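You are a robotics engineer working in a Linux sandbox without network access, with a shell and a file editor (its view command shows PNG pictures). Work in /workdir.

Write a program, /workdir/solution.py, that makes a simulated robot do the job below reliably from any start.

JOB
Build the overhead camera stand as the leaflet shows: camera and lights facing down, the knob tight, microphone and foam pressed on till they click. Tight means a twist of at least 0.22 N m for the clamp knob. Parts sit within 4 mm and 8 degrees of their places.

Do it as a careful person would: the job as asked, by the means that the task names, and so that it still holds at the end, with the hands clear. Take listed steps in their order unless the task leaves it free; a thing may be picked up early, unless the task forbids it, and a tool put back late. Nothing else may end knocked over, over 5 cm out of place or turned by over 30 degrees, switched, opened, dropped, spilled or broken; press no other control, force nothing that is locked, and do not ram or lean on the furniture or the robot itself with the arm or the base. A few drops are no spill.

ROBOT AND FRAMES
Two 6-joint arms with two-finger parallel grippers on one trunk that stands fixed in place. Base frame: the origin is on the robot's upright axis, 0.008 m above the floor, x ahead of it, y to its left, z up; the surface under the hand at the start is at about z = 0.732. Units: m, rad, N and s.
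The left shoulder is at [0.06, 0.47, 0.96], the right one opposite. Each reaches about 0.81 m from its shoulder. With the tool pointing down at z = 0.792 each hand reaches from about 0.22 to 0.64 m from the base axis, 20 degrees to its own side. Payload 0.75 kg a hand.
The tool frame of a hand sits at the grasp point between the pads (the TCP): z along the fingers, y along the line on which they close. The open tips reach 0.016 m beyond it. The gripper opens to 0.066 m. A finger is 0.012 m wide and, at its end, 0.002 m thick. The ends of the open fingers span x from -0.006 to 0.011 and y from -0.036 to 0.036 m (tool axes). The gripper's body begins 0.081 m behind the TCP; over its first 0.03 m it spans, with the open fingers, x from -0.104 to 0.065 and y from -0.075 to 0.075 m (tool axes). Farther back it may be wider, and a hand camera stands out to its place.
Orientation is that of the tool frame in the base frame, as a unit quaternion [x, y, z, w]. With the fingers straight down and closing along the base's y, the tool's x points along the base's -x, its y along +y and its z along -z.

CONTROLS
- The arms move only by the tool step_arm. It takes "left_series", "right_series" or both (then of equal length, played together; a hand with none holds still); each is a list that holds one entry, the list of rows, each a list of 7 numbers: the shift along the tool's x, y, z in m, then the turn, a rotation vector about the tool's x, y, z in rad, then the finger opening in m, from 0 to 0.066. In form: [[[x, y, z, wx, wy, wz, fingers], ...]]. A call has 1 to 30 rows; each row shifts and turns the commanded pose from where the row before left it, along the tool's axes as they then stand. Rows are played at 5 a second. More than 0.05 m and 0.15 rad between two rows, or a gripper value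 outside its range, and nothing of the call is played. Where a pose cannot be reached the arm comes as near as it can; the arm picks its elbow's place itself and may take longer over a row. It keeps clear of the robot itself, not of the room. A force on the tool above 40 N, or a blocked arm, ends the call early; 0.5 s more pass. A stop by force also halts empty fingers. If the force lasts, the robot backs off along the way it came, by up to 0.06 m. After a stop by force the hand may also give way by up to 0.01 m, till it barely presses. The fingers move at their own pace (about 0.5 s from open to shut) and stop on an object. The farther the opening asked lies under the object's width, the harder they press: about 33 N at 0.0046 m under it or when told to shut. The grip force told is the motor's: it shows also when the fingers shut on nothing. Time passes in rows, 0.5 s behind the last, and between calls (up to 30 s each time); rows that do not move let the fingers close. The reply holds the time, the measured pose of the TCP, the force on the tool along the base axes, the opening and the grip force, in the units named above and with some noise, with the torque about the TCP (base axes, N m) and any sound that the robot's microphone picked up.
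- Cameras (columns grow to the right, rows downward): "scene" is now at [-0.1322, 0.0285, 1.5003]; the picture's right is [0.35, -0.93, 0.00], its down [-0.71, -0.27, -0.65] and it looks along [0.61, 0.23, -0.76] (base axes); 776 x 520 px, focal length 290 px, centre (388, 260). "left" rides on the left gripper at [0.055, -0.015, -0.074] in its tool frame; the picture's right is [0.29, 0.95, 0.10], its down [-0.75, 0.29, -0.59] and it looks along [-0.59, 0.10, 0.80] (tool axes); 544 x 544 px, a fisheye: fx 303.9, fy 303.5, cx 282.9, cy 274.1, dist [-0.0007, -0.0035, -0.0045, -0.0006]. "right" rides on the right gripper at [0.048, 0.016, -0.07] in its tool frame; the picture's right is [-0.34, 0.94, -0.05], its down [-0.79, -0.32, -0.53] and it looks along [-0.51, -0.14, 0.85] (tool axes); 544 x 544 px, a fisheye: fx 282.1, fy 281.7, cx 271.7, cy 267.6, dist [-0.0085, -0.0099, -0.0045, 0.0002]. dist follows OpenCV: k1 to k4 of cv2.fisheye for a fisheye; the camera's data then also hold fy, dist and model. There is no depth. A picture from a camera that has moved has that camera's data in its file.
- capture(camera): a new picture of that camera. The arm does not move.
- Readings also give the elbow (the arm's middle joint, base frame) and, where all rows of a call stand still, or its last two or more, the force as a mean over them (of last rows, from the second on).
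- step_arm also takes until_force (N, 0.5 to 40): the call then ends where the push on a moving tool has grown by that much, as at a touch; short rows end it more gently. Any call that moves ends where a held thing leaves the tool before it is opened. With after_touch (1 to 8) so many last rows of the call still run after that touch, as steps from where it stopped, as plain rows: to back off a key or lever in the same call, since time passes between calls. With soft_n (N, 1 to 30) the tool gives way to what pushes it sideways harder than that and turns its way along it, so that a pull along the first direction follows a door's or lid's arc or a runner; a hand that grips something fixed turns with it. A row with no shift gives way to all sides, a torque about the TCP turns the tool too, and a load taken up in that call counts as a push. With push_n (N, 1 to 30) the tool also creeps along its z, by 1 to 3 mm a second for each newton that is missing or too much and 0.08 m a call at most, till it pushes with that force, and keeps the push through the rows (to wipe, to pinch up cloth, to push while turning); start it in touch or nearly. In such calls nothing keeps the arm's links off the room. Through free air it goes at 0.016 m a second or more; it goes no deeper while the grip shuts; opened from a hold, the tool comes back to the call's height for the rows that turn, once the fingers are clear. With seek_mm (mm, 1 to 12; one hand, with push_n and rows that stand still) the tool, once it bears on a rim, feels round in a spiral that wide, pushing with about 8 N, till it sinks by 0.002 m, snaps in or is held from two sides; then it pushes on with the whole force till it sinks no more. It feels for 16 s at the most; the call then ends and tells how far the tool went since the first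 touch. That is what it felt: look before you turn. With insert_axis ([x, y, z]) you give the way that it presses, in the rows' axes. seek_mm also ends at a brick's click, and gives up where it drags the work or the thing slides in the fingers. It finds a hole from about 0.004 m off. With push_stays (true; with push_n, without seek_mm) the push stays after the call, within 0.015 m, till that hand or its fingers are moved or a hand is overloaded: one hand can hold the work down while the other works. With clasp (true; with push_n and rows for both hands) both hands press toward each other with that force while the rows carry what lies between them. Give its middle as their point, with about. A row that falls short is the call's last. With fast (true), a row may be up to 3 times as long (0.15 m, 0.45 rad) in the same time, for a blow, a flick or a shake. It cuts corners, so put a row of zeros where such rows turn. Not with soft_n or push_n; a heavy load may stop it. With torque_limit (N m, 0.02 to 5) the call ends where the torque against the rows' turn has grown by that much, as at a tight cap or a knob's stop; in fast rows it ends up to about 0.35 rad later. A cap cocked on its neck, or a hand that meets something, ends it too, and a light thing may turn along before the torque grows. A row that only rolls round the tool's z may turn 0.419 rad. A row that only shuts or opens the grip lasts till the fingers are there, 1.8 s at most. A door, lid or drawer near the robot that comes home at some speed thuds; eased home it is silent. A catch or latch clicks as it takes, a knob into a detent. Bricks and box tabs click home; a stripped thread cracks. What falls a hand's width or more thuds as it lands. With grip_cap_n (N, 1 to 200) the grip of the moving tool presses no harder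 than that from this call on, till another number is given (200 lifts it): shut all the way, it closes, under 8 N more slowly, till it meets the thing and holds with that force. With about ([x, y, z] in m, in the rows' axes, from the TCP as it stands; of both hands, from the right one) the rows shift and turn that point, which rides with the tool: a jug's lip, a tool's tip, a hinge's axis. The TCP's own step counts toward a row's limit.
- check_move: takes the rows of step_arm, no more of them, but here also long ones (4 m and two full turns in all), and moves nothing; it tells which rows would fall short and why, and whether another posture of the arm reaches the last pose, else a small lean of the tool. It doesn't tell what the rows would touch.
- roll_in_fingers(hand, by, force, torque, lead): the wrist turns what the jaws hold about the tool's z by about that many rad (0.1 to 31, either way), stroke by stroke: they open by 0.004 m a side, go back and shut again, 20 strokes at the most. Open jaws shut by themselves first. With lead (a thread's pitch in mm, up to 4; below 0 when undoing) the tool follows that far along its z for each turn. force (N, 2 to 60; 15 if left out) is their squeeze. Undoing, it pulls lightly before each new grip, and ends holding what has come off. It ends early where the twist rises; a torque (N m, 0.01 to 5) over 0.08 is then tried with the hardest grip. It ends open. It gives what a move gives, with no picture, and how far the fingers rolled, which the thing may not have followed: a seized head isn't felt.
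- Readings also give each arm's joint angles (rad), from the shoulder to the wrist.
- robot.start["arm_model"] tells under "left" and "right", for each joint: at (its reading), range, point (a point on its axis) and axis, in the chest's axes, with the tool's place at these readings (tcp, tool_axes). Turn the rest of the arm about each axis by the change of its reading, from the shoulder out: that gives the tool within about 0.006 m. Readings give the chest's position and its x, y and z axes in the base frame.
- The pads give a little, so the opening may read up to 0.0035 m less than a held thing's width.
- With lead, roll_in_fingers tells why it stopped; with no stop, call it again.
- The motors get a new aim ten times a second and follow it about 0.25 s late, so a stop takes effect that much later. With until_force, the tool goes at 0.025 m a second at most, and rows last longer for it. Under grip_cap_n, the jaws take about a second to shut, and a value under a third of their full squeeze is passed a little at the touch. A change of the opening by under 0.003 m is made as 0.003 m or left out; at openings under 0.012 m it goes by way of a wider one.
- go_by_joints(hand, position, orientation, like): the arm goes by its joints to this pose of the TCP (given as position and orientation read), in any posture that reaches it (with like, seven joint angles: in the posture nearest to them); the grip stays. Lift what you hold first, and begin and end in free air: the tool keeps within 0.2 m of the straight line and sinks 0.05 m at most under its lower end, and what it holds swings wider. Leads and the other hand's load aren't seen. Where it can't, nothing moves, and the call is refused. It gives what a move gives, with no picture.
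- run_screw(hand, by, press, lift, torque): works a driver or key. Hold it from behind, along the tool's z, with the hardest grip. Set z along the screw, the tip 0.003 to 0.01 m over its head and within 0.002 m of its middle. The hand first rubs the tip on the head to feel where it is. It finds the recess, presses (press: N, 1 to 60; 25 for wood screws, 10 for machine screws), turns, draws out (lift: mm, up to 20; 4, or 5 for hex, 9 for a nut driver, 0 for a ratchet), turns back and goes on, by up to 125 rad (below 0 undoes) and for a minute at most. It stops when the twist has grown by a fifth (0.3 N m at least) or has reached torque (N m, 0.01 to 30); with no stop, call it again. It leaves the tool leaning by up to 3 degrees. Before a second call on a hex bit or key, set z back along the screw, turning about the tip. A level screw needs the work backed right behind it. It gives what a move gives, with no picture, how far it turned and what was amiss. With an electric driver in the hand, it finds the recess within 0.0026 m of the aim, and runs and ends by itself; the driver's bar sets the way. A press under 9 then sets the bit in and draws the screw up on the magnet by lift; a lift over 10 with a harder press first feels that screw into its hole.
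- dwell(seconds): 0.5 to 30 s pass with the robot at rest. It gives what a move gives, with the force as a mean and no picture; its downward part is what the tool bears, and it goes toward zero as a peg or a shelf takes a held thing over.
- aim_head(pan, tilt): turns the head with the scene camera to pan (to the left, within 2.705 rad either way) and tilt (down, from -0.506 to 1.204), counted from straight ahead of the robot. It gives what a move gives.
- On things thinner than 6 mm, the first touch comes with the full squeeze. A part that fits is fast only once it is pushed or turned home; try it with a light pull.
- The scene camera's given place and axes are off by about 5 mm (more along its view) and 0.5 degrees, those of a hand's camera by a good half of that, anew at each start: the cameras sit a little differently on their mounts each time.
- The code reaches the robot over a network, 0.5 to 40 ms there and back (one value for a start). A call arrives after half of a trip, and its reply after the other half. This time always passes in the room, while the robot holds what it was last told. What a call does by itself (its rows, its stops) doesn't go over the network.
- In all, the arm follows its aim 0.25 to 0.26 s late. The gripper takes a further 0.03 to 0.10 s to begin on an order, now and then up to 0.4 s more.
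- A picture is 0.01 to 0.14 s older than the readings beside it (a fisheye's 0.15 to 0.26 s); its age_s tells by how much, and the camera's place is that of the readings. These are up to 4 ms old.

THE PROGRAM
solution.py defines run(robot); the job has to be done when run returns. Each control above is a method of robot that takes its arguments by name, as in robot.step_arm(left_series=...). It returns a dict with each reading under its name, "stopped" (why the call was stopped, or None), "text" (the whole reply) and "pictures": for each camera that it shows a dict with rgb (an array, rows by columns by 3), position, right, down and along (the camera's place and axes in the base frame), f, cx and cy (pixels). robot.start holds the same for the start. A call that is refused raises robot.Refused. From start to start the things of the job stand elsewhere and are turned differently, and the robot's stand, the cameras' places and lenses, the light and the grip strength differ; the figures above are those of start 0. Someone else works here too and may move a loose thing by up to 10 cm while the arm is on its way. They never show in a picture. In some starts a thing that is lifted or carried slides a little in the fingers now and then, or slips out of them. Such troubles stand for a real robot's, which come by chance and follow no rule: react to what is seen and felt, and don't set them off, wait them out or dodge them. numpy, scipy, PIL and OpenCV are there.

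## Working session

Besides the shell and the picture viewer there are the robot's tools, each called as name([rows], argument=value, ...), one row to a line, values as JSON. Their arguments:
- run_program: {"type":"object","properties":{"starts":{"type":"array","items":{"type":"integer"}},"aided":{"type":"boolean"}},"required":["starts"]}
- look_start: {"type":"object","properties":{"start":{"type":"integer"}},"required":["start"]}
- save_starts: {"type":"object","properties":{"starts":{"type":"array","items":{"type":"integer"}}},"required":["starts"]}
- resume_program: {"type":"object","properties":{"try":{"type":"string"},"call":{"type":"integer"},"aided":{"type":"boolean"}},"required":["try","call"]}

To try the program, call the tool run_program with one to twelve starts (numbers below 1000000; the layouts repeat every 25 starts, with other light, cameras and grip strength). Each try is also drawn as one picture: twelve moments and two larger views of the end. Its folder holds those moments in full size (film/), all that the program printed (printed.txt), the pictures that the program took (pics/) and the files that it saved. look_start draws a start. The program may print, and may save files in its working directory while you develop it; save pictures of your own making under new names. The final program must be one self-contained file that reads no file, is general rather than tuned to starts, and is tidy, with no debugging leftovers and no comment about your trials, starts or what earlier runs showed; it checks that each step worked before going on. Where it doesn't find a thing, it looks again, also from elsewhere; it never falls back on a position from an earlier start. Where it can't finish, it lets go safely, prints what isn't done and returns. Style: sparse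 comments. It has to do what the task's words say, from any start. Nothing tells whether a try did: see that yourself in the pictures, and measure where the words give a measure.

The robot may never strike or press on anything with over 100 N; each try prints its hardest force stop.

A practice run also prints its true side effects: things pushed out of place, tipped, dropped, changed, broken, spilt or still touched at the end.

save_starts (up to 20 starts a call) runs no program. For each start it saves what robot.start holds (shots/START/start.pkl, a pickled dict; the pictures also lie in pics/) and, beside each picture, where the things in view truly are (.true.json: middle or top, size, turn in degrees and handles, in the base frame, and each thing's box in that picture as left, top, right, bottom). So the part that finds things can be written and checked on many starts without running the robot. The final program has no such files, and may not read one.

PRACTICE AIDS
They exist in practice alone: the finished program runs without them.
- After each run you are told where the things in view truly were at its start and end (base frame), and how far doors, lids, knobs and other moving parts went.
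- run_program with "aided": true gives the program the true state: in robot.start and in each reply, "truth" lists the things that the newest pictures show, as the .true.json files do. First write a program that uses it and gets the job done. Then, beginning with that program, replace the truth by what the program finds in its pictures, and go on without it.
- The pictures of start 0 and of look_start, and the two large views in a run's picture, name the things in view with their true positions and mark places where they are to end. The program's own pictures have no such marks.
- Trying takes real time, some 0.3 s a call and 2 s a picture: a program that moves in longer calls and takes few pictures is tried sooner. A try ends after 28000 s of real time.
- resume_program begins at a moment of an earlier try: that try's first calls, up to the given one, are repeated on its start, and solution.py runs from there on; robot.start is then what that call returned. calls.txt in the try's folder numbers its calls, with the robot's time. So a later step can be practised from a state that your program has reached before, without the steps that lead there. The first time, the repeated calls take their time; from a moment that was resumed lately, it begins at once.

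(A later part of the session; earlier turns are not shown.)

```bash
cd /workdir && cat src/j_build.py
```

```text
# ---------------------------------------------------------------- handling parts

TILTS = (-24, -16, -8, 8, 16, 24)


class Handler(Scout):
    """Plans the grasps for a part, picks it up, keeps an eye on it and puts it down."""

    def misfit(self, thing, spin=np.eye(4)):
        """How far a part is beside its seat, above it and turned against it."""
        seat, T = self.seat(thing) @ spin, thing.pose
        D = inv(seat) @ T @ inv(thing.nearest(seat)) @ seat
        return norm(D[:2, 3]), D[2, 3], norm(rotvec(D[:3, :3])) if thing.kind.keyed else angle(D[:3, 2], Z)

    def engaged(self, thing):
        """How far the part has to rise to be clear of its seat."""
        aside, above, _ = self.misfit(thing)
        return max(0, thing.kind.heights[0] * self.world.scale - above) if aside < 0.015 and above > -0.01 else 0

    def goals(self, thing):
        """The places at which a part may be let go: in its seat, or with one edge in it if it then tips home."""
        (rise, _, drop), seat, points = thing.kind.heights * self.world.scale, self.seat(thing), thing.shape.points
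        places = [Place(thing, seat @ S, rise, drop) for S in spins(24)[:4 if thing.kind.sides == 6 else 1]]
        for tilt in TILTS if thing.kind.tips else ():
            R = rot(tilt * DEG * X)
            T = seat @ turned(np.eye(4), R, points[(points @ R[2]).argmin()])
            places.append(Place(thing, T, rise, rise * abs(tilt) / 45, 2 + abs(tilt) / 10))
        return places

    def stops(self, thing, rests):
        """Free places on the base and the board where a part can be put down and gripped anew."""
        space, places = Space(self.world, self.arms[0], [thing], alone=True), []
        on_base = np.array([(x, y, 12) for x in (-60, 0, 60) for y in (-75, -120)]) * self.world.scale * MM
        on_board = [(x, y, 0) for x in np.arange(-0.3, 0.31, 0.02) for y in np.linspace(-0.115, 0.115, 11)]
        spots = np.vstack([apply(self.base.pose, on_base), apply(self.board.pose, on_board)])
        spots = spots[space.clearance(spots[:, None] + 0.025 * Z, 0) > 0.022]
        costs = 3.1 - 12 * sum(space.clearance(spots[:, None] + height * Z, 0) for height in (0.06, 0.15, 0.22))
        costs += 4 * norm(spots[:, :2] - [0.4, 0], axis=1) + ramp(apply(inv(self.board.pose), spots)[:, 1], -0.03, -0.13)
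        out_of_reach = np.max([norm((spots - arm.shoulder[:3, 3])[:, :2], axis=1) - 0.6 for arm in self.arms], 0).clip(0)
        corners = load_balls(thing, np.eye(4))[:, :3]
        for R in rests:
            count = 1 if abs(R[2, 2]) > 0.99 and not thing.kind.sides else 9
            for T in thing.around(np.zeros(3), spins(count)[:, :3, :3] @ R):
                T = moved(T, spots - apply(T, thing.shape.points)[:, 2].min() * Z)
                outline = apply(T, corners[::1 + len(corners) // 60])
                outline[..., 2] = spots[:, 2:] + 0.012
                free = np.where(space.clearance(outline, 0) > 0.0105, costs, np.inf)
                chosen = {*spread_out(spots, free, *((4, 0.12) if count > 1 else (30, 0.055))),
                          *spread_out(spots, free + 40 * out_of_reach, 3, 0.055)}
                places += [Place(thing, T[i], cost=costs[i]) for i in chosen]
        return places

    def plan(self, thing):
        """The stances that bring a part from where it is to its seat, if there are any."""
        def uprightness(R):
            return (R @ thing.twins[:, :3, :3])[:, 2, 2].max()

        rests, stops = sorted(thing.rests, key=lambda R: -round(uprightness(R), 1)), []
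        rests = rests[:1] + [R for R in rests[1:] if uprightness(R) > -0.5 and uprightness(thing.pose[:3, :3]) < 0.8]
        for rough, enough in ((False, 12), (False, 30), (True, np.inf)):
            planner = Planner(self.world, thing, self.goals(thing), stops, self.engaged(thing), rough)
            if planner.solve() < enough:
                break
            stops = stops or self.stops(thing, rests)
        log("plan", thing.name, [(s.arm.name, s.T[:3, 3], "lean %.0f" % (angle((s.T @ s.grasp.T)[:3, 2], -Z) / DEG), "w %.0f" % (s.grasp.width / MM), round(float(s.cost), 1)) for s in planner.stances])
        return planner.stances

    def examine(self, thing):
        """Makes sure from close by how a loose part lies, and looks for it again if it is gone."""
        distance = 0.14 + 0.7 * thing.shape.radius
        for count, (elevation, side) in enumerate(((65, 0.7), (45, -0.7), (75, -0.7), (50, 0.7))):
            if not self.find([thing]):
                break
            view = self.look(thing.middle, distance, elevation=elevation * DEG)
            self.scan(view, thing)
            if self.recognise(view, thing, thing.middle, 0.025, [thing.pose], 0.47):
                bearing = heading(thing.middle - view.pose[:3, 3]) + side
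                view = self.look(thing.middle, distance, elevation=(110 - elevation) * DEG, bearing=bearing)
                self.scan(view, thing)
                if self.track(view, thing) is not False and (count == 3 or not self.disputed(view, thing)):
                    return True
            self.world.forget(thing)
            self.scan(view)
        return False

    def approach(self, stance, T):
        self.park(self.other(stance.arm))
        self.go(stance.arm, stance.arm.joints(T, stance.q), spread=False)

    def grip(self, thing, stance):
        world, arm, grasp = self.world, stance.arm, stance.grasp

        def aim(back):
            return thing.pose @ thing.twins[stance.twin] @ grasp.T @ pose(p=-back * Z)

        thing.tried.append(grasp.T)
        thing.clicked = False
        arm.set_fingers(stance.opening)
        self.approach(stance, aim(2.2 * stance.hover))
        seen = []
        for back in (stance.hover, 0):
            world.loosen(thing, doubt_of(1.5 * MM, 0.015))
            seen.append(self.track(world.capture(arm), thing))
            if seen[-1] is False and not any(seen):
                raise Trouble(f"the {thing.name} isn't where it was")
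            arm.glide(aim(back))
        if not any(arm.settle(aim(0), PINCH, 0.7 * k * MM, k * MM, 0.015 * k, 4) for k in (1, 2.5)):
            raise Trouble(f"the fingers don't get round the {thing.name}")
        log_arm(arm, "at part", arm.error(aim(0), PINCH) * 1000)
        if self.engaged(thing):
            arm.set_fingers(0, force=5)
        arm.set_fingers(0)
        log_arm(arm, "closed", grasp.width * 1000)
        if not (0.3 if thing.kind.soft or not grasp.firm else 0.78) * grasp.width < arm.width < grasp.width + 3 * MM:
            raise Trouble(f"the fingers didn't close well on the {thing.name}")
        thing.trail.append(np.r_[thing.middle[:2], world.table_height + 0.02])
        world.put(thing, thing.pose, doubt_of(1.5 * MM, 0.03), arm)
        arm.grasp, arm.gripped = grasp, arm.width

    def lift(self, thing, height):
        arm, engaged = thing.parent, self.engaged(thing)
        arm.glide(moved(arm.pose, (engaged + height) * (self.seat(thing)[:3, 2] if engaged else Z)), free=not engaged)
        self.check_hold(thing)

    def check_hold(self, thing):
        """Sights a part in the fingers, where it may have slid or turned, and returns the view."""
        world, arm = self.world, thing.parent
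        view, slid = world.capture(arm), arm.width < 0.75 * arm.gripped
        if arm.width < 2 * MM:
            raise Trouble(f"the {thing.name} slipped out")
        world.loosen(thing, doubt_of(0.6 * MM, 0.015), apply(inv(thing.local), PINCH))
        slides, swings = np.arange(0, thing.shape.radius, 0.015) if slid else [0], np.r_[0, np.linspace(-1.6, 1.6, 16)]
        self.track(view, thing, [turned(thing.pose @ pose(p=-slide * Z), rot(a * arm.pose[:3, 1]), arm.pinch)
                                 for slide in slides for a in swings])
        if slid:
            arm.gripped, arm.grasp.firm = arm.width, False
            raise Trouble(f"the {thing.name} slid in the fingers")
        closing = thing.local[1, :3]
        square = unit(closing.round() if thing.kind.keyed else closing * [1, 1, 0])
        if arm.grasp.firm and angle(square, closing) < 0.2:
            information = np.pad(np.eye(3) - np.outer(closing, closing), (3, 0)) / 0.02 ** 2
            world.pin(thing, np.r_[0, 0, 0, np.cross(square, closing)], information)
        return view

    def lower(self, thing, aim, goal, stride, force=5):
        """Lowers a held part step by step to the goal, or till it bears on something, and returns its height."""
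        arm, wanted = thing.parent, np.inf
        while (height := -arm.error(aim(0), thing.local[:3, 3])[2]) > goal and not thing.clicked:
            if height > wanted and (arm.force[2] > force or height - wanted > (1.5 + force) * MM):
                break
            wanted = wanted - 2.5 * MM if height > wanted + 3 * MM else min(wanted - 2 * MM, max(height - stride, goal - MM))
            arm.glide(aim(wanted), 0.03, free=False)
            log_arm(arm, "h %.1f" % (wanted / MM), arm.error(aim(wanted), thing.local[:3, 3]) * 1000)
        return height

    def release(self, thing, stance, T, parent=None):
        arm = stance.arm
        arm.relax()
        self.world.put(thing, T, doubt_of(1.5 * MM, 0.025), parent)
        arm.set_fingers(stance.opening)
        arm.glide(arm.pose @ pose(p=-2.2 * stance.hover * Z))

    def set_down(self, thing, stance):
        def aim(height):
            return moved(stance.T, height * Z) @ inv(thing.local)

        self.approach(stance, aim(stance.hover))
        self.scan(self.check_hold(thing))
        self.keep_to(stance, aim(stance.hover))
        self.lower(thing, aim, -1.5 * MM, 8 * MM, 3.5)
        self.release(thing, stance, thing.pose)

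    def keep_to(self, stance, T):
        """Goes to an aim that was corrected by sight, unless it has changed too much for the plan to hold."""
        error = stance.arm.error(T, PINCH)
        if norm(error[:3]) > 0.03 or norm(error[3:]) > 0.15:
            raise Trouble(f"the {stance.arm.held.name} or its place has shifted")
        stance.arm.glide(T)

    def put_aside(self, thing, places=()):
        """Puts a held part down at one of the places, or without them wherever it can be done."""
        thing.parent.grasp.firm = True
        for rests in (thing.rests, [(DOWN @ thing.local)[:3, :3]]):
            planner = Planner(self.world, thing, places or self.stops(thing, rests))
            if planner.solve() < np.inf:
                return self.set_down(thing, planner.stances[0])
        raise Trouble(f"there is no room to put the {thing.name} down")

    def recover(self):
        """Brings the hands into free air after a mishap, and finds out what they still hold."""
        for arm in self.arms:
            thing, arm.intent = arm.held, []
            with contextlib.suppress(Trouble):
                arm.resync()
                if thing:
                    aside, above, _ = self.misfit(thing)
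                    rise, mouth, _ = thing.kind.heights
                    if aside < 0.015 and -0.01 < above < (mouth - 4 * MM if arm.width > 2 * MM else rise + 0.02):
                        self.world.put(thing, thing.pose, doubt_of(2 * MM, 0.03), self.carrier(thing))
                    elif arm.width <= 2 * MM:
                        self.world.forget(thing)
                if not arm.held and not arm.opening:
                    arm.set_fingers(arm.width + 0.01)
                cramped = Space(self.world, arm).around_arm(arm.q) < 8 * MM
                if arm.held:
                    self.lift(thing, 0.012 * cramped)
                elif cramped:
                    arm.glide(arm.pose @ pose(p=-0.025 * Z))


# ---------------------------------------------------------------- building

LOOSE = ["battery", "weight", "camera", "first light", "second light"]
STEPS = [["post"], ["yoke"], ["spacer"], ["boom"], ["washer"], ["knob"], LOOSE, ["microphone"], ["foam"]]
PROBES = np.vstack([np.zeros((3, 3)), 0.7 * spins(6)[[0, 2, 4, 1, 3, 5], :3, 0], 1.4 * spins(12)[1::2, :3, 0]]) * MM
THREAD = 1.25 * MM / (2 * np.pi)
TIGHT = 0.4


class Insertion:
    """Sights a held part over its seat with both hands' cameras, feels it in, lets go and checks it."""

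    def __init__(self, builder, thing, stance):
        self.builder, self.world, self.thing, self.stance, self.arm = builder, builder.world, thing, stance, stance.arm
        self.rise, self.drop, self.mouth = stance.place.rise, stance.place.drop, thing.kind.heights[1] * self.world.scale
        self.spin, self.aside, self.cameras = inv(builder.seat(thing)) @ stance.place.T, np.zeros(3), [self.arm]
        self.world.put(thing, thing.pose @ inv(thing.twins[stance.twin]), doubt_of(MM, 0.02), self.arm)

    def aim(self, height):
        return self.builder.seat(self.thing) @ pose(p=self.aside + height * Z) @ self.spin @ inv(self.thing.local)

    def lower(self, goal, stride, force):
        return self.builder.lower(self.thing, self.aim, goal, stride, force)

    def watch(self):
        """Brings the other hand's camera to see the seat from a new side."""
        arm, other, last = self.arm, self.builder.other(self.arm), self.cameras[-1]
        point = apply(self.builder.seat(self.thing), self.mouth * Z)
        arm.intent = [arm.joints(T, arm.q) for T in (self.aim(self.rise / 2), self.aim(0), self.aim(0) @ pose(p=-0.045 * Z))]
        with contextlib.suppress(Trouble):
            self.builder.position(other, point, 0.13, elevation=25 * DEG, across=unit(point - last.eye(last.q)[:3, 3]))
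            self.cameras = [arm, other]
        arm.intent = []

    def sight(self, needed=True):
        builder, thing = self.builder, self.thing
        builder.unsettle()
        seen = builder.sight_stand(builder.check_hold(thing))
        for view in map(self.world.capture, self.cameras[1:]):
            seen += builder.sight_stand(view)
            builder.track(view, thing)
        if True not in seen and (needed or False in seen):
            builder.find_stand()
            raise Trouble("the stand isn't where it was")

    def sunk_below(self, height):
        self.builder.sight_stand(self.builder.check_hold(self.thing))
        aside, above, askew = self.builder.misfit(self.thing, self.spin)
        log("   entered %.1f %.1f %.1f" % (aside / MM, above / MM, askew / DEG))
        return above < height and aside < 3 * MM and askew < 5 * DEG

    def enter(self, level):
        """Probes round the aim till the part sinks past a level at which it may catch."""
        thing, arm, rim = self.thing, self.arm, level
        stiff = thing.kind.clicks or thing is self.builder.knob
        for count, self.aside in enumerate(PROBES):
            self.builder.keep_to(self.stance, self.aim(rim + 4 * MM))
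            if count % 3 == 2:
                self.watch()
            self.sight()
            self.builder.keep_to(self.stance, self.aim(rim + 2.5 * MM))
            arm.settle(self.aim(rim + 2 * MM), thing.local[:3, 3], (0.35 if level == self.mouth else 1) * MM, 1.5 * MM, 0.01)
            log_arm(arm, "over %.1f" % (rim / MM), self.aside * 1000, arm.error(self.aim(rim + 2 * MM), thing.local[:3, 3]) * 1000)
            height = self.lower(rim - 2.7 * MM, 4 * MM, 8 if stiff else 5)
            if thing.clicked or height < rim - 1.9 * MM and self.sunk_below(rim - 1.7 * MM):
                if level > self.mouth:
                    return
                self.lower(self.drop + 2 * MM, 12 * MM, 7)
                self.lower(self.drop - 0.7 * MM, 3 * MM, 3.5)
                if stiff or self.sunk_below(max(0.6 * (level + self.drop), level - 0.01)):
                    return
            rim = np.clip(height, rim, level + 1.5 * MM)
            arm.glide(moved(arm.pose, 6 * MM * Z), free=False)
        raise Trouble(f"the {thing.name} doesn't go in")

    def carry_out(self):
        builder, thing, stance = self.builder, self.thing, self.stance
        builder.approach(stance, self.aim(self.rise + stance.hover))
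        self.sight(needed=False)
        for height in (stance.hover, 8 * MM):
            builder.keep_to(stance, self.aim(self.rise + height))
        self.watch()
        for level in sorted({self.rise, self.mouth}, reverse=True):
            self.enter(level)
        if thing.kind.clicks:
            builder.press(thing, 3 * MM)
        rest = builder.misfit(thing)[1] if thing is builder.knob else 0
        T = builder.seat(thing) @ moved(turn(2, heading(self.spin[:3, 0])), rest * Z)
        builder.release(thing, stance, T, builder.carrier(thing))
        builder.inspect(thing, self.cameras)


class Builder(Handler):
    def __init__(self, robot):
        super().__init__(robot)
        self.knob, self.done = self.things["knob"], []

    def unsettle(self):
        """Allows for what a touch may have done to the stand."""
        self.world.loosen(self.base, doubt_of([MM, MM, 0], [0, 0, 0.008]))
        for thing in self.stand()[1:]:
            self.world.loosen(thing, doubt_of(0.15 * MM, [0.003, 0.003, 0.012]), np.zeros(3))
            change = gap(thing.pose, thing.nearest(self.seat(thing)))
            if thing.name in self.done and norm(change[:3]) < 3 * MM:
                self.world.pin(thing, change, doubt_of(1 / (0.6 * MM), 0))

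    def sight_stand(self, view, leave_out=None):
        return [self.track(view, thing) for thing in self.stand() if thing is not leave_out]

    def find_stand(self):
        for distance in (0.26, 0.36):
            view = self.look(self.base.middle, distance, elevation=45 * DEG)
            if self.recognise(view, self.base, self.base.middle, 0.11, [self.base.pose], 0.5) or self.spot_base(view):
                return

    def seated(self, thing):
        aside, above, askew = self.misfit(thing)
        log("  misfit", thing.name, "%.1f %.1f %.1f" % (aside / MM, above / MM, askew / DEG))
        return aside < 3 * MM and -4 * MM < above < (11.5 if thing is self.knob else 2.4) * MM and askew < 6 * DEG

    def placed(self, thing):
        return thing in self.stand() and self.seated(thing)

    def inspect(self, thing, cameras=()):
        """Looks at a part from two sides, and tells whether it sits in its place."""
        def views():
            yield from map(self.world.capture, cameras)
            for arm, elevation in zip(self.arms * 2, (35, 35, 65, 65)):
                with contextlib.suppress(Trouble):
                    yield self.look(thing.middle, 0.14 + 0.5 * thing.shape.radius, [arm], elevation=elevation * DEG)

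        heights, seen = np.arange(0, thing.kind.heights[0] + 0.01, 0.012), []
        for view in views():
            self.unsettle()
            self.sight_stand(view, thing)
            seen.append(self.track(view, thing, [thing.pose, *moved(self.seat(thing), heights[:, None] * Z)]))
            if seen.count(True) > 1 and self.seated(thing):
                return True
        if True not in seen and (False in seen or thing.name not in self.done):
            self.world.forget(thing)
        return self.placed(thing)

    def locate(self, thing):
        """Looks for a part on the table, and then at its seat."""
        if self.examine(thing) and not self.seated(thing):
            return
        self.world.put(thing, thing.pose if thing.known else self.seat(thing), doubt_of(2 * MM, 0.03), self.carrier(thing))
        self.inspect(thing)

    def press(self, thing, slide):
        """Presses a held part home, harder and harder till it clicks."""
        for force in thing.parent.push(() if thing.clicked else range(3, 40, 3)):
            log_arm(thing.parent, "press", np.array(self.misfit(thing)) * 1000)
            aside, above, _ = self.misfit(thing)
            if thing.clicked or force > 31:
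                return
            if aside > 6 * MM or above < -slide:
                raise Trouble(f"the {thing.name} gives way without a click")

    def advance(self, thing):
        """Takes a part one move nearer to its seat."""
        if thing.parent not in self.arms:
            stances, unpressed = self.plan(thing), self.placed(thing)
            if not stances:
                raise Trouble("no grasp brings it to its place")
            self.grip(thing, stances[0])
            if unpressed:
                self.press(thing, 8 * MM)
                self.release(thing, stances[0], thing.pose, self.carrier(thing))
                return self.inspect(thing)
            self.lift(thing, stances[0].hover)
            log("   in hand vs plan", gap(inv(thing.twins[stances[0].twin] @ stances[0].grasp.T), thing.local) * 1000)
        stances = self.plan(thing)
        if not stances:
            self.put_aside(thing)
        elif len(stances) > 1:
            self.set_down(thing, stances[0])
        else:
            Insertion(self, thing, stances[0]).carry_out()

    def mount(self, thing):
        """Brings a part to its seat, and starts over from wherever a mishap leaves it."""
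        reason, patience, retries = "it didn't stay in its place", 14, 0
        while not (self.placed(thing) and thing.clicked >= thing.kind.clicks):
            if patience <= 0:
                raise Trouble(f"the {thing.name} isn't mounted: {reason}")
            patience -= 1
            log_checkpoint(self, thing.name)
            retries = retries + 1 if thing.parent in self.arms else 0
            try:
                if retries == 2:
                    self.put_aside(thing)
                if not (thing.known and thing.parent):
                    self.locate(thing)
                if thing.known:
                    self.advance(thing)
                else:
                    reason, patience = "it can't be found", patience - 6
            except Trouble as trouble:
                reason = str(trouble)
                log("TROUBLE", reason)
                thing.tried += 2 * thing.tried[-1:]
                self.recover()
                if thing in self.stand():
                    self.inspect(thing)

    def clear_front(self):
        """Takes parts out of the gap between the robot and the stand, before the yoke and the boom narrow it."""
        yoke, boom = self.things["yoke"], self.things["boom"]
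        overhang = np.vstack([apply(self.seat(part), part.shape.edges[:, :3]) for part in (yoke, boom)])

        def width_at(point):
            return norm((overhang - point)[:, :2], axis=1).min() - depth_in([DECK], point[None])[0]

        for thing in 2 * [part for part in self.parts if part is not yoke and part.parent is None]:
            try:
                if thing.known and width_at(thing.middle) < 0.15 and self.examine(thing):
                    log_checkpoint(self, "clear " + thing.name)
                    places = [place for place in self.stops(thing, thing.rests) if width_at(place.T[:3, 3]) > 0.3]
                    planner = Planner(self.world, thing, places)
                    if planner.solve() < np.inf:
                        self.grip(thing, planner.stances[0])
                        self.lift(thing, planner.stances[0].hover)
                        self.put_aside(thing, places)
            except Trouble:
                log("TROUBLE in clearing")
                self.recover()
                self.withdraw()

    def plan_strokes(self):
        """The arm, grasp and headings with which the knob turns the farthest in one go."""
        best, centre = (0, None), pose(p=self.knob.pose[:3, 3])
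        for arm, lean in itertools.product(self.arms, np.arange(-60, 61, 10) * DEG):
            grasp = pose(p=14 * MM * self.world.scale * Z) @ turn(1, lean) @ DOWN @ pose(p=-PINCH)
            yaws = np.arange(6.3, -6.3, -0.1)
            tools = centre @ turn(2, yaws) @ grasp
            q = arm.postures(moved(tools, 0.012 * Z))[:, 0]
            good = (strain(q) < 4) & (Space(self.world, arm, [self.knob], alone=True).around_hand(tools, WIDEST) > 3 * MM)
            good[1:] &= abs(np.diff(q, axis=0)).max(1) < 0.25
            for run in np.split(np.arange(len(yaws)), np.flatnonzero(~good)):
                if len(run) > 5 and (worth := len(run) / (1 + 0.4 * strain(q[run[1:]]).mean() + abs(lean))) > best[0]:
                    best = worth, (arm, grasp, yaws[run[1:]], q[run[1:]])
        if not best[0]:
            raise Trouble("no hand can turn the knob")
        log("strokes", best[1][0].name, angle(best[1][1][:3, 2], -Z) / DEG, len(best[1][2]))
        return best[1]

    def stroke(self, arm, grasp, yaws, torques):
        """Grips the knob, turns it through the headings and tells whether it has come tight."""
        world, knob, post = self.world, self.knob, self.carrier(self.knob)

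        def aim(yaw, height=0.0):
            return pose(swing(Z, post.pose[:3, 2]), knob.pose[:3, 3] + height * Z) @ turn(2, yaw) @ grasp

        view = world.capture(arm)
        self.unsettle()
        seen = self.sight_stand(view, knob) + [self.track(view, knob, knob.pose @ spins(24)[:4])]
        if True not in seen or not self.seated(knob):
            raise Trouble("the knob isn't where it was")
        arm.glide(aim(yaws[0]))
        arm.settle(aim(yaws[0]), PINCH, 0.7 * MM, 1.5 * MM, 0.015, 3)
        arm.set_fingers(0)
        log_arm(arm, "knob", arm.error(aim(yaws[0]), PINCH) * 1000)
        if not 0.024 < arm.width < 0.037:
            raise Trouble("the fingers didn't close well on the knob")
        at, rises = 0, [0]
        while at < len(yaws) - 1 and not (tight := rises[-1] > TIGHT or min(rises[-5:]) > 0.7 * TIGHT):
            at = min(at + (1 if rises[-1] > 0.15 else 4), len(yaws) - 1)
            arm.glide(aim(yaws[at], (yaws[at] - yaws[0]) * THREAD - 2 * MM), 0.06, free=False)
            torques.append((arm.torque + np.cross(arm.pose[:3, 3] - knob.middle, arm.force))[2])
            rises.append(torques[-1] - np.median(torques))
        log("   torques", np.median(torques), (np.array(rises) * 100).astype(int).tolist(), "F", arm.force * 1.0)
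        arm.relax()
        arm.set_fingers(WIDEST)
        swept = yaws[at] - yaws[0]
        world.put(knob, knob.pose @ moved(turn(2, swept), swept * THREAD * Z), doubt_of(0.6 * MM, [0.01, 0.01, 0.1]), post)
        arm.glide(aim(yaws[at], 0.012))
        if not tight:
            arm.travel(arm.postures(aim(yaws[at::-1], 0.012))[::-1][::5][::-1, 0])
        return tight

    def tighten(self):
        reason, torques = "it keeps turning", [0.07] * 5
        for _ in range(4):
            log_checkpoint(self, "tighten")
            try:
                arm, grasp, yaws, q = self.plan_strokes()
                self.park(self.other(arm))
                arm.set_fingers(WIDEST)
                self.go(arm, q[0])
                for _ in range(int(62 / np.ptp(yaws)) + 1):
                    if self.stroke(arm, grasp, yaws, torques):
                        if self.inspect(self.knob, [arm]) and self.misfit(self.knob)[1] < 3 * MM:
                            return
                        raise Trouble("it sticks before it is down")
            except Trouble as trouble:
                reason = str(trouble)
                log("TROUBLE", reason)
                self.recover()
                if not (self.knob.known and self.inspect(self.knob)):
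                    self.mount(self.knob)
        raise Trouble(f"the knob isn't tight: {reason}")

    def review(self):
        """Looks over the parts that merely lie in their seats, and marks those as undone that have left them."""
        self.withdraw()
        for arm in self.arms:
            with contextlib.suppress(Trouble):
                self.position(arm, self.things["yoke"].middle, 0.22, elevation=35 * DEG)
        for thing in map(self.things.get, LOOSE):
            self.inspect(thing, self.arms)
            if not thing.known or (np.abs(self.misfit(thing)) > [5 * MM, 4 * MM, 8 * DEG]).any():
                self.done.remove(thing.name)

    def build(self):
        """Takes the leaflet's steps in their order."""
        sought = self.parts
        for steps in (STEPS[:-2], STEPS):
            for _ in range(3):
                pending = [self.things[name] for step in steps for name in step if name not in self.done]
                for thing in pending:
                    self.find(sought)
                    sought = [part for part in sought if part.known]
                    if thing.name == "yoke":
                        self.clear_front()
                    self.mount(thing)
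                    if thing is self.knob:
                        self.tighten()
                    self.done.append(thing.name)
                if pending:
                    self.review()
            if len(self.done) < sum(map(len, steps)):
                raise Trouble("parts keep leaving their seats")

    def withdraw(self):
        for arm in self.arms * 2:
            try:
                if arm.held:
                    self.put_aside(arm.held)
                self.park(arm)
            except Trouble:
                self.recover()


def run(robot):
    builder = Builder(robot)
    try:
        builder.prepare()
        builder.build()
    except Trouble as trouble:
        print(f"Stopped: {trouble}.")
    builder.withdraw()
    left = [name for step in STEPS for name in step if name not in builder.done]
    print("Not done: " + ", ".join(left) + "." if left else "The stand is built.")
```

```bash
cd /workdir && cat src/g_space.py src/h_plan.py; grep -n "leaflet" -A8 src/c_parts.py | head -60
```

```text
# ---------------------------------------------------------------- free space

@functools.lru_cache(64)
def hand_balls(opening):
    """Balls that cover the hand, as rows of centre and radius in the tool's frame."""
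    finger = []
    for z in (15.6, 11, 5, -2, -10, -19, -30):
        u = (16 - z) / 46
        finger += [(x, y, z, 0.4 + 1.5 * u) for x in np.linspace(-1.3 - 16 * u, 8.4 + 9 * u, 3)
                   for y in (0.4 + 4 * u, 1.6 + 20 * u)]
    finger += [(x, 14, z, 15) for x in (-12, 2, 17) for z in (-46, -66)]
    balls = [(x, k * (y + opening / MM / 2), z, r) for x, y, z, r in finger for k in (-1, 1)]
    balls += [(x, y, -95, 20) for x in (-10, 10) for y in range(-63, 64, 21)]
    balls += [(x, y, z, r) for x, z, r in ((53, -76, 18), (33, -88, 16), (-87, -113, 27), (-52, -125, 24))
              for y in (-12, 12)]
    balls += [(0, 0, -130, 31), (0, 0, -165, 36), (0, 0, -200, 38)]
    return np.array(balls) * MM


def load_balls(thing, local):
    points = thing.shape.edges[:, :3]
    points = points[np.unique((points / 0.008).round(), axis=0, return_index=True)[1]]
    return np.c_[apply(local, points), np.full(len(points), 2 * MM)]


LEVERS = np.array([3, 3, 3, 1, 1, 0.7])
LIFTS = np.array([(0, -a, b, 0, (a - b) / 2, 0) for a, b in ((0.12, 0), (0.25, 0), (0.3, 0.3), (0.45, 0.15), (0.75, 0.4))])


class Space:
    """What one arm has to keep clear of just now."""

    def __init__(self, world, arm, leave_out=(), alone=False):
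        self.arm, self.floor, self.board = arm, world.table_height, world.board
        self.groups = [(t.middle, t.shape.radius, t.solids) for t in world.things
                       if t.known and not t.rides_on(arm) and t not in leave_out]
        self.groups.append((np.zeros(3), 9, world.room))
        for other in world.arms:
            for q in [other.q, *other.intent] if other is not arm and not alone else ():
                frames = other.frames(q)
                load = placed(other.held.shape.solids, frames[-1] @ other.held.local) if other.held else []
                self.groups.append((frames[3][:3, 3], 0.36, arm_solids(other, q) + load))

    def clearance(self, centres, radii, worth=1):
        points = centres.reshape(-1, 3)
        room = np.minimum(points[:, 2] - self.floor, 0.1)
        for middle, radius, solids in self.groups:
            near = np.flatnonzero(((points - middle) ** 2).sum(1) < (radius + 0.065) ** 2)
            for some in np.array_split(near, 1 + len(near) // 8000) if len(near) else ():
                room[some] = np.minimum(room[some], -depth_in(solids, points[some]))
        return ((room.reshape(centres.shape[:-1]) - radii) * worth).min(-1)

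    def around_hand(self, T, opening):
        """The hand's clearance, that of its bulky parts counting for less."""
        balls = hand_balls(opening)
        return self.clearance(apply(T, balls[:, :3]), balls[:, 3], np.where(balls[:, 3] > 0.01, 0.3, 1))

    def around_forearm(self, q):
        return self.clearance(apply(self.arm.frames(q)[2], np.outer(np.linspace(0.05, 0.27, 6), Z)), 0.038)

    def around_arm(self, q):
        """The clearance of the hand, its load and the forearm in each posture."""
        arm, balls = self.arm, hand_balls(self.arm.width)
        if arm.held:
            balls = np.vstack([balls, load_balls(arm.held, arm.held.local)])
        return np.minimum(self.clearance(apply(arm.frames(q)[-1], balls[:, :3]), balls[:, 3]), self.around_forearm(q))

    def lookouts(self, point, distance, elevation=55 * DEG, bearing=None, across=np.zeros(3)):
        """Postures from which the hand's camera sees a point, the best first; across is a line of sight to avoid."""
        arm = self.arm
        outward = heading(point - arm.shoulder[:3, 3])
        far, high, side, roll, lean = (a.ravel() for a in np.meshgrid(
            distance * np.array([1, 1.25, 1.6, 2.1]), np.arange(10, 86, 15) * DEG, np.arange(-80, 81, 20) * DEG,
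            np.array([0, -50, 50, -100, 100, -150, 150]) * DEG, np.array([12, 24]) * DEG))
        T = turn(2, outward + side) @ turn(1, high - np.pi / 2) @ DOWN
        eyes = point - far[:, None] * T[:, :3, 2]
        T = T @ turn(2, roll) @ turn(1, lean)
        T = moved(T, eyes - apply(T, arm.mount[:3, 3]))
        q = arm.postures(T)
        cost = 4 * np.log(far / distance) + ((high - elevation) / 0.4) ** 2 + 3 * (unit(point - eyes) @ across) ** 2
        cost += (side / 1.5) ** 2 if bearing is None else (wrap(outward + side - bearing) / 0.4) ** 2
        cost = (cost[:, None] + 0.5 * strain(q) + 0.35 * abs(q - arm.q).max(-1)).ravel()
        order = np.argsort(cost)[:np.isfinite(cost).sum()]
        solids = [s for _, _, group in self.groups for s in group if depth_in([s], point[None])[0] < -0.02]
        for some in np.array_split(order, 1 + len(order) // 30) if len(order) else ():
            postures = q.reshape(-1, 6)[some]
            yield from postures[(self.around_arm(postures) > 0.025) & ~hidden(solids, point, eyes[some // 2], 4 * MM)]


class Route:
    """Joint postures that lead an arm to a goal through free space."""

    def __init__(self, space, goal):
        self.space, self.arm, self.ends = space, space.arm, np.array([space.arm.q, goal])
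        self.room_at_ends, self.margin, self.allowance, self.cramped = space.around_arm(self.ends), None, None, False

    def stops(self):
        for self.margin, self.allowance in np.array([(28, 1.5), (11, 3.5), (4.5, 3), (1, 3), (1, 9)]) * MM:
            self.cramped = self.margin < 0.01
            if (way := self.shortest()) is not None:
                return self.eased(way) if self.arm.held else way
        raise Trouble(f"no free way for the {self.arm.name} arm")

    def free(self, q):
        """Which of the postures keep the margin; near the ends less will do."""
        least = np.minimum(0.65 * self.room_at_ends, self.room_at_ends - self.allowance)
        away = np.maximum(norm((q[:, None] - self.ends) * LEVERS, axis=2) - 0.25, 0)
        return self.space.around_arm(q) > np.minimum((least + 1.5 * self.margin * away).min(1), self.margin)

    def open_between(self, a, b):
        return self.free(np.linspace(a, b, 2 + int(norm((b - a) * LEVERS) / 0.08))).all()

    def waypoints(self):
        arm = self.arm
        for q in self.ends:
            T = arm.frames(q)[-1]
            backed = [arm.joints(moved(T, up * Z - back * T[:3, 2]), q)
                      for back, up in ((0.04, 0), (0.09, 0), (0.15, 0), (0, 0.04), (0, 0.1), (0.05, 0.05),
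                                       (0.08, 0.08 * T[2, 2]), (0.16, 0.12 * T[2, 2]))]
            yield from backed + [p + lift for p in (q, backed[1]) for lift in LIFTS]
            for far, up in ((0.04, 0.002), (0.08, 0.01), (0.12, 0.04), (0.12, 0.15)) if self.margin < 0.02 or arm.held else ():
                yield from (arm.joints(moved(T, far * side + up * Z), q) for side in spins(12)[:, :3, 0])
        if self.cramped:
            yield from self.escapes
        for between in np.linspace(*self.ends, 5)[1:-1]:
            yield from [*between + LIFTS, np.r_[arm.home[:3], between[3:]]]

    def escapes(self):
        return [stop for q in self.ends[self.room_at_ends < 0.025] for stop in self.escape(q)]

    def escape(self, q):
        """Postures that wind up and away from a cramped one, grown in random steps."""
        chance, ways, start = np.random.default_rng(0), q[None, None], self.arm.frames(q)[-1][:3, 3]
        least = min(self.space.around_arm(q) - MM, MM)
        for _ in range(40):
            ways = ways[chance.integers(len(ways), size=400)]
            tips = ways[:, -1] + unit(chance.normal(size=(400, 6))) / LEVERS * np.linspace(0, 0.16, 400)[:, None]
            gone, room = self.arm.frames(tips)[-1][:, :3, 3] - start, self.space.around_arm(tips)
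            costs = np.where(room > least, -norm(gone, axis=1) - gone[:, 2] - 3 * room, np.inf)
            ways = np.hstack([ways, tips[:, None]])[list(spread_out(tips * LEVERS, costs, 60, 0.14))]
        return ways[0]

    def shortest(self):
        stops = np.clip(list(self.waypoints()), LOWEST + 0.05, HIGHEST - 0.05)
        stops = np.vstack([self.ends, stops[self.free(stops)]])
        costs = norm((stops[:, None] - stops) * LEVERS, axis=2)
        if self.arm.held:
            costs = np.array([self.risk(np.stack(np.broadcast_arrays(start, stops), 1)) for start in stops])
        queue, reached = [(0, 0, [0])], set()
        while queue:
            _, gone, way = heapq.heappop(queue)
            if way[-1] in reached or len(way) > 1 and not self.open_between(*stops[way[-2:]]):
                continue
            if way[-1] == 1:
                return stops[way]
            reached.add(way[-1])
            for i, cost in enumerate(gone + 0.3 + costs[way[-1]]):
                heapq.heappush(queue, (cost + costs[i, 1], cost, way + [i]))
        return None

    def risk(self, ways):
        """The ways' lengths, weighted by the harm of a fall: worse from higher up, near the table's edge and far out."""
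        held, legs = self.arm.held, np.diff(ways, axis=1)
        T = self.arm.frames(ways[:, :-1] + np.linspace(0.125, 0.875, 4).reshape(4, 1, 1, 1) * legs)[-1]
        point = apply(T, apply(held.local, held.shape.middle))
        _, y, z = np.moveaxis(apply(inv(self.space.board.pose), point), -1, 0)
        leeway = np.maximum([y + 0.2, 0.78 - norm((abs(point) - abs(self.arm.shoulder[:3, 3]))[..., :2], axis=-1)], 0)
        height = np.maximum(z, 0.07)
        harm = height * (6 + 120 * np.exp(-leeway / (0.6 * height)).sum(0))
        return (norm(legs * LEVERS, axis=2) * (1 + harm.mean(0))).sum(1)

    def eased(self, way):
        """Bends the way so that the load travels low and well over the table."""
        chance, self.margin, self.allowance = np.random.default_rng(0), max(self.margin, 0.02), 1.5 * MM
        counts = 1 + (norm(np.diff(way, axis=0) * LEVERS, axis=1) / 0.9).astype(int)
        way = np.vstack([np.linspace(a, b, n, endpoint=False) for a, b, n in zip(way, way[1:], counts)] + [way[-1]])
        for spread, i in itertools.product(np.geomspace(0.4, 0.1, 8), range(1, len(way) - 1)):
            options = np.tile(way[i - 1:i + 2], (100, 1, 1))
            options[1:, 1] += spread * (chance.normal(size=(99, 6)) / LEVERS * chance.random((99, 1))
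                                        + chance.random((99, 2)) @ (way[[i - 1, i + 1]] - way[i]))
            risks = self.risk(options)
            risks[((options[:, 1] < LOWEST + 0.04) | (options[:, 1] > HIGHEST - 0.04)).any(1)] = np.inf
            better = options[np.argsort(risks)[:(risks < risks[0]).sum() + 1]]
            for a, b, c in better[self.free(better[:, 1])][:12:2]:
                if self.open_between(a, b) and self.open_between(b, c):
                    way[i] = b
                    break
        return way


# ---------------------------------------------------------------- grasps

GAPS = np.array([14, 10, 7]) * MM       # how much wider than a part the fingers open, from roomy to tight
HOVERS = np.array([22, 15, 9]) * MM     # how high above a place a part is brought before it is lowered
SKEWS = np.array([0, -15, 15, -30, 30]) * DEG


class Grasp:
    """The tool's pose in a part's frame, with the part's width between the fingers."""

    def __init__(self, T, width, cost=0.0, firm=True):
        self.T, self.width, self.cost, self.firm = T, width, cost, firm
        self.openings = np.minimum(width + GAPS, WIDEST)

    def fits(self, thing):
        balls = np.vstack([hand_balls(self.openings[0]), hand_balls(self.width + (1.5 if self.firm else 7) * MM)])
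        return (depth_in(thing.shape.solids, apply(self.T, balls[:, :3])) + balls[:, 3]).max() < 0


def grasps_of(thing, scale, rough):
    """The pinches of a part at every lean of the hand. Rough ones are skewed and serve only to carry it."""
    grasps, kind = [], thing.kind
    grips = kind.shoulders if kind.shoulders and isinstance(thing.parent, Thing) else kind.grips
    for rank, (middle, axis, width, beyond, *beside) in enumerate(grips):
        for y, skewed in itertools.product((axis, -axis)[:1 + kind.sides % 2], SKEWS if rough and kind.keyed else [0]):
            upright = pose(p=np.array(middle) * scale * MM) @ turn(2, skewed) @ pose(np.c_[np.cross(y, -Z), y, -Z])
            back = pose(p=np.array([sum(beside) - 3.5, 0, beyond - 16 - 11 * abs(skewed)]) * MM)
            tools = upright @ turn(1, np.arange(-180, 180, 2.5 if rough and not skewed else 7.5) * DEG) @ back
            grasps += [Grasp(T, width * scale * MM * (1 + 0.7 * abs(skewed)), 0.6 * rank + 6 * abs(skewed), not skewed)
                       for T in tools]
    return grasps


class Place:
    """A pose of a part, with what it costs each arm to have it there in each grasp."""

    def __init__(self, thing, T, rise=0.0, drop=0.0, cost=0.0):
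        self.T, self.rise, self.drop, self.cost = T, rise, drop, cost
        self.poses, self.shunned = T @ thing.twins, T[:3, :3] @ thing.kind.shunned * (rise > 0)

    def rate(self, arm, grasps, floor):
        """Costs by grasp, twin and wrist posture, leaving obstacles aside."""
        tools = self.poses @ np.array([grasp.T for grasp in grasps])[:, None]
        lean = angle(tools[..., :3, 2], -Z)
        usable = lean < np.where(tools[..., 2, 3] - floor > 0.08, 95 * DEG, 62 * DEG)
        usable &= norm(apply(tools, -LINKS[6]) - arm.shoulder[:3, 3], axis=-1) < 0.605
        cost = np.full(lean.shape + (2,), np.inf, np.float32)
        T = tools[usable]
        q, above = arm.postures(T), arm.postures(moved(T, (self.rise + HOVERS[0]) * Z))
        effort = np.maximum(strain(q), 0.7 * strain(above)) + np.where(abs(q - above).max(-1) < 1, 0, np.inf)
        slant = (lean[usable] / (32 * DEG)) ** 2 + 7 * (T[:, :3, 2] @ self.shunned < -0.1)
        cost[usable] = effort + (0.35 * effort ** 2 if self.rise else 0) + slant[:, None]
        return cost

    def room(self, space, tools, opening, hover):
        """The hand's clearance at the place and on its ways in and out."""
        tools = moved(tools, self.drop * Z)
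        ways = [tools @ pose(p=-u * hover * Z) for u in (0, 1, 2.2)]
        ways += [moved(tools, u * (self.rise - self.drop + hover) * Z) for u in (0.5, 1)]
        return space.around_hand(np.array(ways), opening).min(0)

    def crowding(self, space, grasp, twins):
        """What the obstacles add to those costs."""
        tools = self.poses[twins] @ grasp.T
        roomy, tight = (self.room(space, tools, grasp.openings[k], HOVERS[k]) for k in (0, -1))
        tight = np.minimum(tight, 0.3 * space.around_forearm(space.arm.postures(tools)[:, 0]))
        cost = 3 * np.exp(-np.maximum(tight, -MM) / (1.5 * MM)) + 1.5 * np.exp(-np.maximum(roomy, 0) / (2 * MM))
        cost += sum(2 * (space.around_hand(tools @ pose(p=-back * Z), grasp.openings[-1]) < 0) for back in (0.07, 0.1))
        return np.where(tight > -MM, cost, np.inf)


class Stance:
    """One way of having a part at a place: the arm, its grasp and posture, and the part's pose."""

    def __init__(self, place, space, grasp, twin, branch, cost):
        self.place, self.arm, self.grasp, self.twin, self.cost = place, space.arm, grasp, twin, cost
        self.T = place.poses[twin]
        tool = self.T @ grasp.T
        self.q = self.arm.postures(tool)[branch]
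        self.opening, self.hover = max(itertools.product(grasp.openings, HOVERS), key=lambda pair: (
            min(place.room(space, tool, *pair), 2.5 * MM) + 0.1 * sum(pair)))


class Planner:
    """Finds the cheapest chain of grasps that brings a part to one of its goals, by way of other places."""

    REGRIP = 5.0

    def __init__(self, world, thing, goals, stops=(), lift=0.0, rough=False):
        self.thing, self.spaces = thing, {arm: Space(world, arm, [thing], alone=True) for arm in world.arms}
        grasps = grasps_of(thing, world.scale, rough)
        self.holder = thing.parent if thing.parent in world.arms else None
        if self.holder:
            grasps.append(Grasp(inv(thing.local), self.holder.grasp.width, np.inf, self.holder.grasp.firm))
        self.holds = list(itertools.product(world.arms, grasps))
        sunk = np.clip(-self.spaces[world.arms[0]].clearance(apply(thing.pose, thing.shape.points), 0), 0, 1.5 * MM)
        self.places = [*goals, *stops] + ([] if self.holder else [Place(thing, thing.pose, lift, sunk)])
        self.goals = len(goals)
        self.tables = [np.concatenate([place.rate(arm, grasps, world.table_height) for arm in world.arms])
                       for place in self.places]
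        self.best = np.array([table.min((1, 2)) for table in self.tables])
        self.best[:self.goals, [not grasp.firm for _, grasp in self.holds]] = np.inf
        self.effort = np.array([grasp.cost + thing.mistrust(grasp.T) for grasp in grasps] * 2)
        self.checked, self.stances = set(), []

    def chain(self):
        """The cheapest list of (place, hold) by the present costs."""
        extra = np.array([place.cost for place in self.places])
        taking = self.best + self.effort
        remaining = np.where(np.arange(len(self.places)) < self.goals, extra, np.inf)
        for _ in range(4):
            holding = (self.best + remaining[:, None]).min(0)
            remaining[self.goals:] = (extra + self.REGRIP + (taking + holding).min(1))[self.goals:]
        holding = (self.best + remaining[:, None]).min(0)
        links, place = [], len(self.places) - 1
        if self.holder:
            hold = max(i for i, (arm, _) in enumerate(self.holds) if arm is self.holder)
            place, total = (self.best[:, hold] + remaining).argmin(), holding[hold]
            links.append((place, hold))
        else:
            total = remaining[place] - self.REGRIP
        while np.isfinite(total) and place >= self.goals:
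            hold = (taking[place] + holding).argmin()
            links.append((place, hold))
            place = (self.best[:, hold] + remaining).argmin()
            links.append((place, hold))
        return links, total

    def solve(self):
        """Checks the cheapest chains for obstacles till one stands, and returns its cost."""
        while True:
            links, total = self.chain()
            if not np.isfinite(total):
                return total
            if self.checked.issuperset(links):
                for p, h in links:
                    (arm, grasp), choice = self.holds[h], divmod(self.tables[p][h].argmin(), 2)
                    self.stances.append(Stance(self.places[p], self.spaces[arm], grasp, *choice, self.best[p, h]))
                return total
            for p, h in set(links) - self.checked:
                (arm, grasp), costs = self.holds[h], self.tables[p][h]
                twins = np.flatnonzero(np.isfinite(costs).any(1))
                costs[twins] += self.places[p].crowding(self.spaces[arm], grasp, twins)[:, None]
                self.best[p, h] = costs.min()
                self.checked.add((p, h))
                if np.isfinite(grasp.cost) and not grasp.fits(self.thing):
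                    self.best[:, h] = np.inf
17:def draw_leaflet(m):
18-    face = unit([0, -270, 130])
19-    corners = [(-213, 130, 270), (-213, 0, 0), (213, 0, 0), (213, 130, 270)]
20-    for a, b in zip(corners, corners[1:]):
21-        m.segment(a, b, face, face)
22-    m.solid(corners + [(-213, 196, 0), (213, 196, 0)])
23-    m.paint("pale", [(x, 130 * u, 270 * u) for x in (-195, -100, 0, 100, 195) for u in (0.06, 0.3, 0.6, 0.85)], face)
24-
25-
--
220:    "leaflet": Kind(draw_leaflet, "pale", pitch=7),
221-    "base": Kind(draw_base, "dark", pitch=3, floors=1),
222-    "post": Kind(draw_post, "pale", ("base", 0, 0, 12), 55.5, 4,
223-                 [((0, 0, z), Y, 20, b) for z, b in ((100, 6), (125, 6), (78, 5), (110, 2), (140, 2), (50, 2), (25, 2))],
224-                 pitch=2.5, shunned=-X),
225-    "yoke": Kind(draw_yoke, "red", ("post", 0, 0, 150.2), 72.8, 1,
226-                 HUB_GRIPS + [((x, -21, 4), Y, 14, 2) for x in (-40, 40)], pitch=3, lead=16),
227-    "spacer": Kind(draw_spacer, "dark", ("post", 0, 0, 172.3), 50.7, 4, [((0, 0, 7), Y, 28, 2), ((0, 0, 11), Y, 28, 1)],
228-                   flips=True, lead=16),
```

```bash
cd /workdir && cat dev/ed.py dev/ck.py; sed -n 1,75p src/f_world.py; grep -n "def depth_in" -A14 src/*.py
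```

```text
def ed(f,*pairs):
    p='/workdir/'+(f if '/' in f else 'src/'+f);s=open(p).read()
    for a,b in zip(pairs[::2],pairs[1::2]):
        assert s.count(a)==1,(f,s.count(a),a)
        s=s.replace(a,b)
    open(p,'w').write(s)
def between(f,a,b,new):
    p='/workdir/'+(f if '/' in f else 'src/'+f);s=open(p).read();assert s.count(a)==1,(f,s.count(a),a)
    i=s.index(a);j=s.index(b,i+1) if b else len(s)
    open(p,'w').write(s[:i]+new+s[j:])
exec(open('/workdir/dev/data.py').read())
sys.path.insert(0,'/workdir/dev');import replay
def ck(run,n):
    n=max(int(os.path.basename(f)[:-4]) for f in glob.glob('/workdir/runs/%s/ck/*.pkl'%run) if int(os.path.basename(f)[:-4])<=n)
    class U(pickle.Unpickler):
        def persistent_load(s,i): return None if i=='robot' else KIT[i[1:]] if i[0]=='K' else globals()[i[1:]]
    b=U(open('/workdir/runs/%s/ck/%d.pkl'%(run,n),'rb')).load();b.world.redraw();return b
@functools.lru_cache(4)
def rec(run): return replay.load('/workdir/runs/'+run)
def pic(b,run,n):
    R=rec(run);n=next(i for i in range(n,len(R)) if R[i][0]=='capture');c=R[n][1]['camera'];k=sum(isinstance(r,dict) and c in r['pictures'] for _,_,r in R[:n])
    f=sorted(glob.glob('/workdir/runs/%s/pics/*_%s.png'%(run,c)),key=lambda f:int(os.path.basename(f).split('_')[0]))[k];p=dict(R[n][2]['pictures'][c],rgb=cv2.imread(f)[...,::-1].copy())
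    for a in b.arms:
        a.read(next(r for _,_,r in R[n::-1] if isinstance(r,dict) and a.name+'_joint angles' in r))
    class F:
        def capture(camera): return {'pictures':{c:p}}
        def dwell(seconds): return b.arms[0].reply
    b.world.robot=F;v=b.world.capture(b.world.head if c=='scene' else b.arms[c=='right']);v.rgb=p['rgb'];return v
def overlay(b,v,things,size=500):
    im=cv2.resize((255*(v.rgb/255.)**.75).astype('u1'),None,fx=2,fy=2,interpolation=cv2.INTER_CUBIC)
    for t in things:
        if t.known:
            for u in v.edges(t.shape,b.world.expect(v,t)[0])[1]: cv2.circle(im,(int(u[0]*32+8),int(u[1]*32+8)),20,(0,255,0),-1,cv2.LINE_AA,4)
    return im
_ck=ck
def ck(run,n):
    b=_ck(run,n);b.world.rest=None
    for a in b.arms: a.signs=np.array([-a.side,1,1,-a.side,1,-a.side])
    return b
def mview(o):
    class C: q=None;white=o['white']
    rgb=cv2.imread(o['meta']['file'])[...,::-1].copy();v=View(dict(o['meta'],rgb=rgb),C);v.rgb=rgb;v.blockers=np.split(o['blockers'].astype(float),np.cumsum(o['sizes'])[:-1]);return v
def crop(v,uvs,size=370,pad=14):
    al=uvs[0];c=(al.min(0)+al.max(0))/2;r=np.ptp(al,axis=0).max()/2+pad;z=size/2/r
    im=cv2.warpAffine((255*(v.rgb/255.)**.7).astype('u1'),np.array([[z,0,size/2-z*c[0]],[0,z,size/2-z*c[1]]]),(size,size),flags=cv2.INTER_CUBIC)
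    for uv,col in zip(uvs,((255,0,255),(0,255,255))):
        for u in (uv-c)*z+size/2: cv2.circle(im,(int(u[0]*16),int(u[1]*16)),12,col,-1,cv2.LINE_AA,4)
    return im
def shape_of(name,scale,draw=None):
    m=Shape(scale,KIT[name].pitch);(draw or KIT[name].draw)(m);return m.finish()
def dumps(): return [dict(o,run=os.path.basename(f)[2:-4]) for f in sorted(glob.glob('/workdir/tmp/m_*.pkl')) for o in pickle.load(open(f,'rb'))]
_ck2=ck
def ck(run,n):
    b=_ck2(run,n)
    if not hasattr(b.world,'room'): b.world.board=b.board; b.world.room=[DECK]
    return b


# ---------------------------------------------------------------- what is known

class Thing:
    def __init__(self, name, kind):
        self.name, self.kind = name, kind
        self.parent, self.local, self.shape, self.size = None, None, None, 1.0
        self.tried, self.trail, self.score, self.clicked = [], [], 0.0, False

    @property
    def known(self):
        return self.local is not None and (not isinstance(self.parent, Thing) or self.parent.known)

    @property
    def pose(self):
        return self.local if self.parent is None else self.parent.pose @ self.local

    @property
    def middle(self):
        return apply(self.pose, self.shape.middle)

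    @property
    def solids(self):
        return placed(self.shape.solids, self.pose)

    @property
    def squashed(self):
        return self.kind.soft and isinstance(self.parent, Arm) and self.parent.width < 0.85 * self.parent.grasp.width

    @property
    def twins(self):
        """The turns of the part that make no difference."""
        centre = pose(p=self.shape.middle * Z)
        return centre @ self.kind.twins @ inv(centre)

    def rests(self):
        """The rotations in which the part can lie, the steadiest first."""
        pieces = self.shape.corners
        centre = np.average([piece.mean(0) for piece in pieces], 0, [ConvexHull(piece).volume for piece in pieces])
        outline = apply(spins(1 if self.kind.keyed else 24), self.shape.points).reshape(-1, 3)
        planes = np.unique(ConvexHull(outline).equations.round(6), axis=0)
        heights = -(planes[:, :3] @ centre + planes[:, 3])
        steady = (depth_in([planes], centre + heights[:, None] * planes[:, :3]) > -1e-5) & (heights < 3 * heights.min())
        ups = []
        for up in -planes[steady, :3][np.argsort(heights[steady])]:
            if all(angle(self.kind.twins[:, :3, :3] @ up, other).min() > 0.3 for other in ups):
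                ups.append(up)
        return [swing(up, Z) for up in ups] if self.kind.seat else [np.eye(3)]

    def nearest(self, T):
        """Of the poses that are as good as T, the one that is turned the least against the present one."""
        poses = T @ self.twins
        return poses[(poses * self.pose)[:, :3, :3].sum((1, 2)).argmax()]

    def lookalike(self, T):
        """Pose T turned over about the part's first piece, which leaves much of the outline the same."""
        return turned(T, rot(np.pi * T[:3, 0]), apply(T, self.shape.corners[0].mean(0)))

    def mistrust(self, grasp):
        """A cost on grasps like those that were tried already."""
        return sum(1.5 * np.exp(-((self.twins @ T - grasp)[:, :3] ** 2 @ [5, 5, 5, 1e4]).sum(1).min()) for T in self.tried)

    def around(self, point, R):
        """The pose with this rotation that has the part's middle at the point."""
        return pose(R, point - R @ self.shape.middle)

    def rides_on(self, other):
        return self is other or self.parent is other or isinstance(self.parent, Thing) and self.parent.rides_on(other)


def doubt_of(shift, spin):
    return np.diag(np.r_[np.broadcast_to(shift, 3), np.broadcast_to(spin, 3)] ** 2)

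src/b_shape.py:129:def depth_in(solids, points):
src/b_shape.py-130-    """How deep each point lies in the nearest solid; negative outside."""
src/b_shape.py-131-    planes, starts = stack(solids)
src/b_shape.py-132-    return -np.maximum.reduceat(points @ planes[:, :3].T + planes[:, 3], starts, 1).min(1)
src/b_shape.py-133-
src/b_shape.py-134-
src/b_shape.py-135-def hidden(solids, eye, points, margin):
src/b_shape.py-136-    if not solids or not len(points):
src/b_shape.py-137-        return np.zeros(len(points), bool)
src/b_shape.py-138-    planes, starts = stack(solids)
src/b_shape.py-139-    slope = ((points - eye) @ planes[:, :3].T).astype(np.float32) + 1e-12
src/b_shape.py-140-    t = (margin - planes[:, :3] @ eye - planes[:, 3]).astype(np.float32) / slope
src/b_shape.py-141-    enter = np.maximum.reduceat(np.where(slope < 0, t, 0), starts, 1)
src/b_shape.py-142-    leave = np.minimum.reduceat(np.where(slope > 0, t, 1), starts, 1)
src/b_shape.py-143-    return (np.maximum(enter, 0) < np.minimum(leave, 1)).any(1)
```

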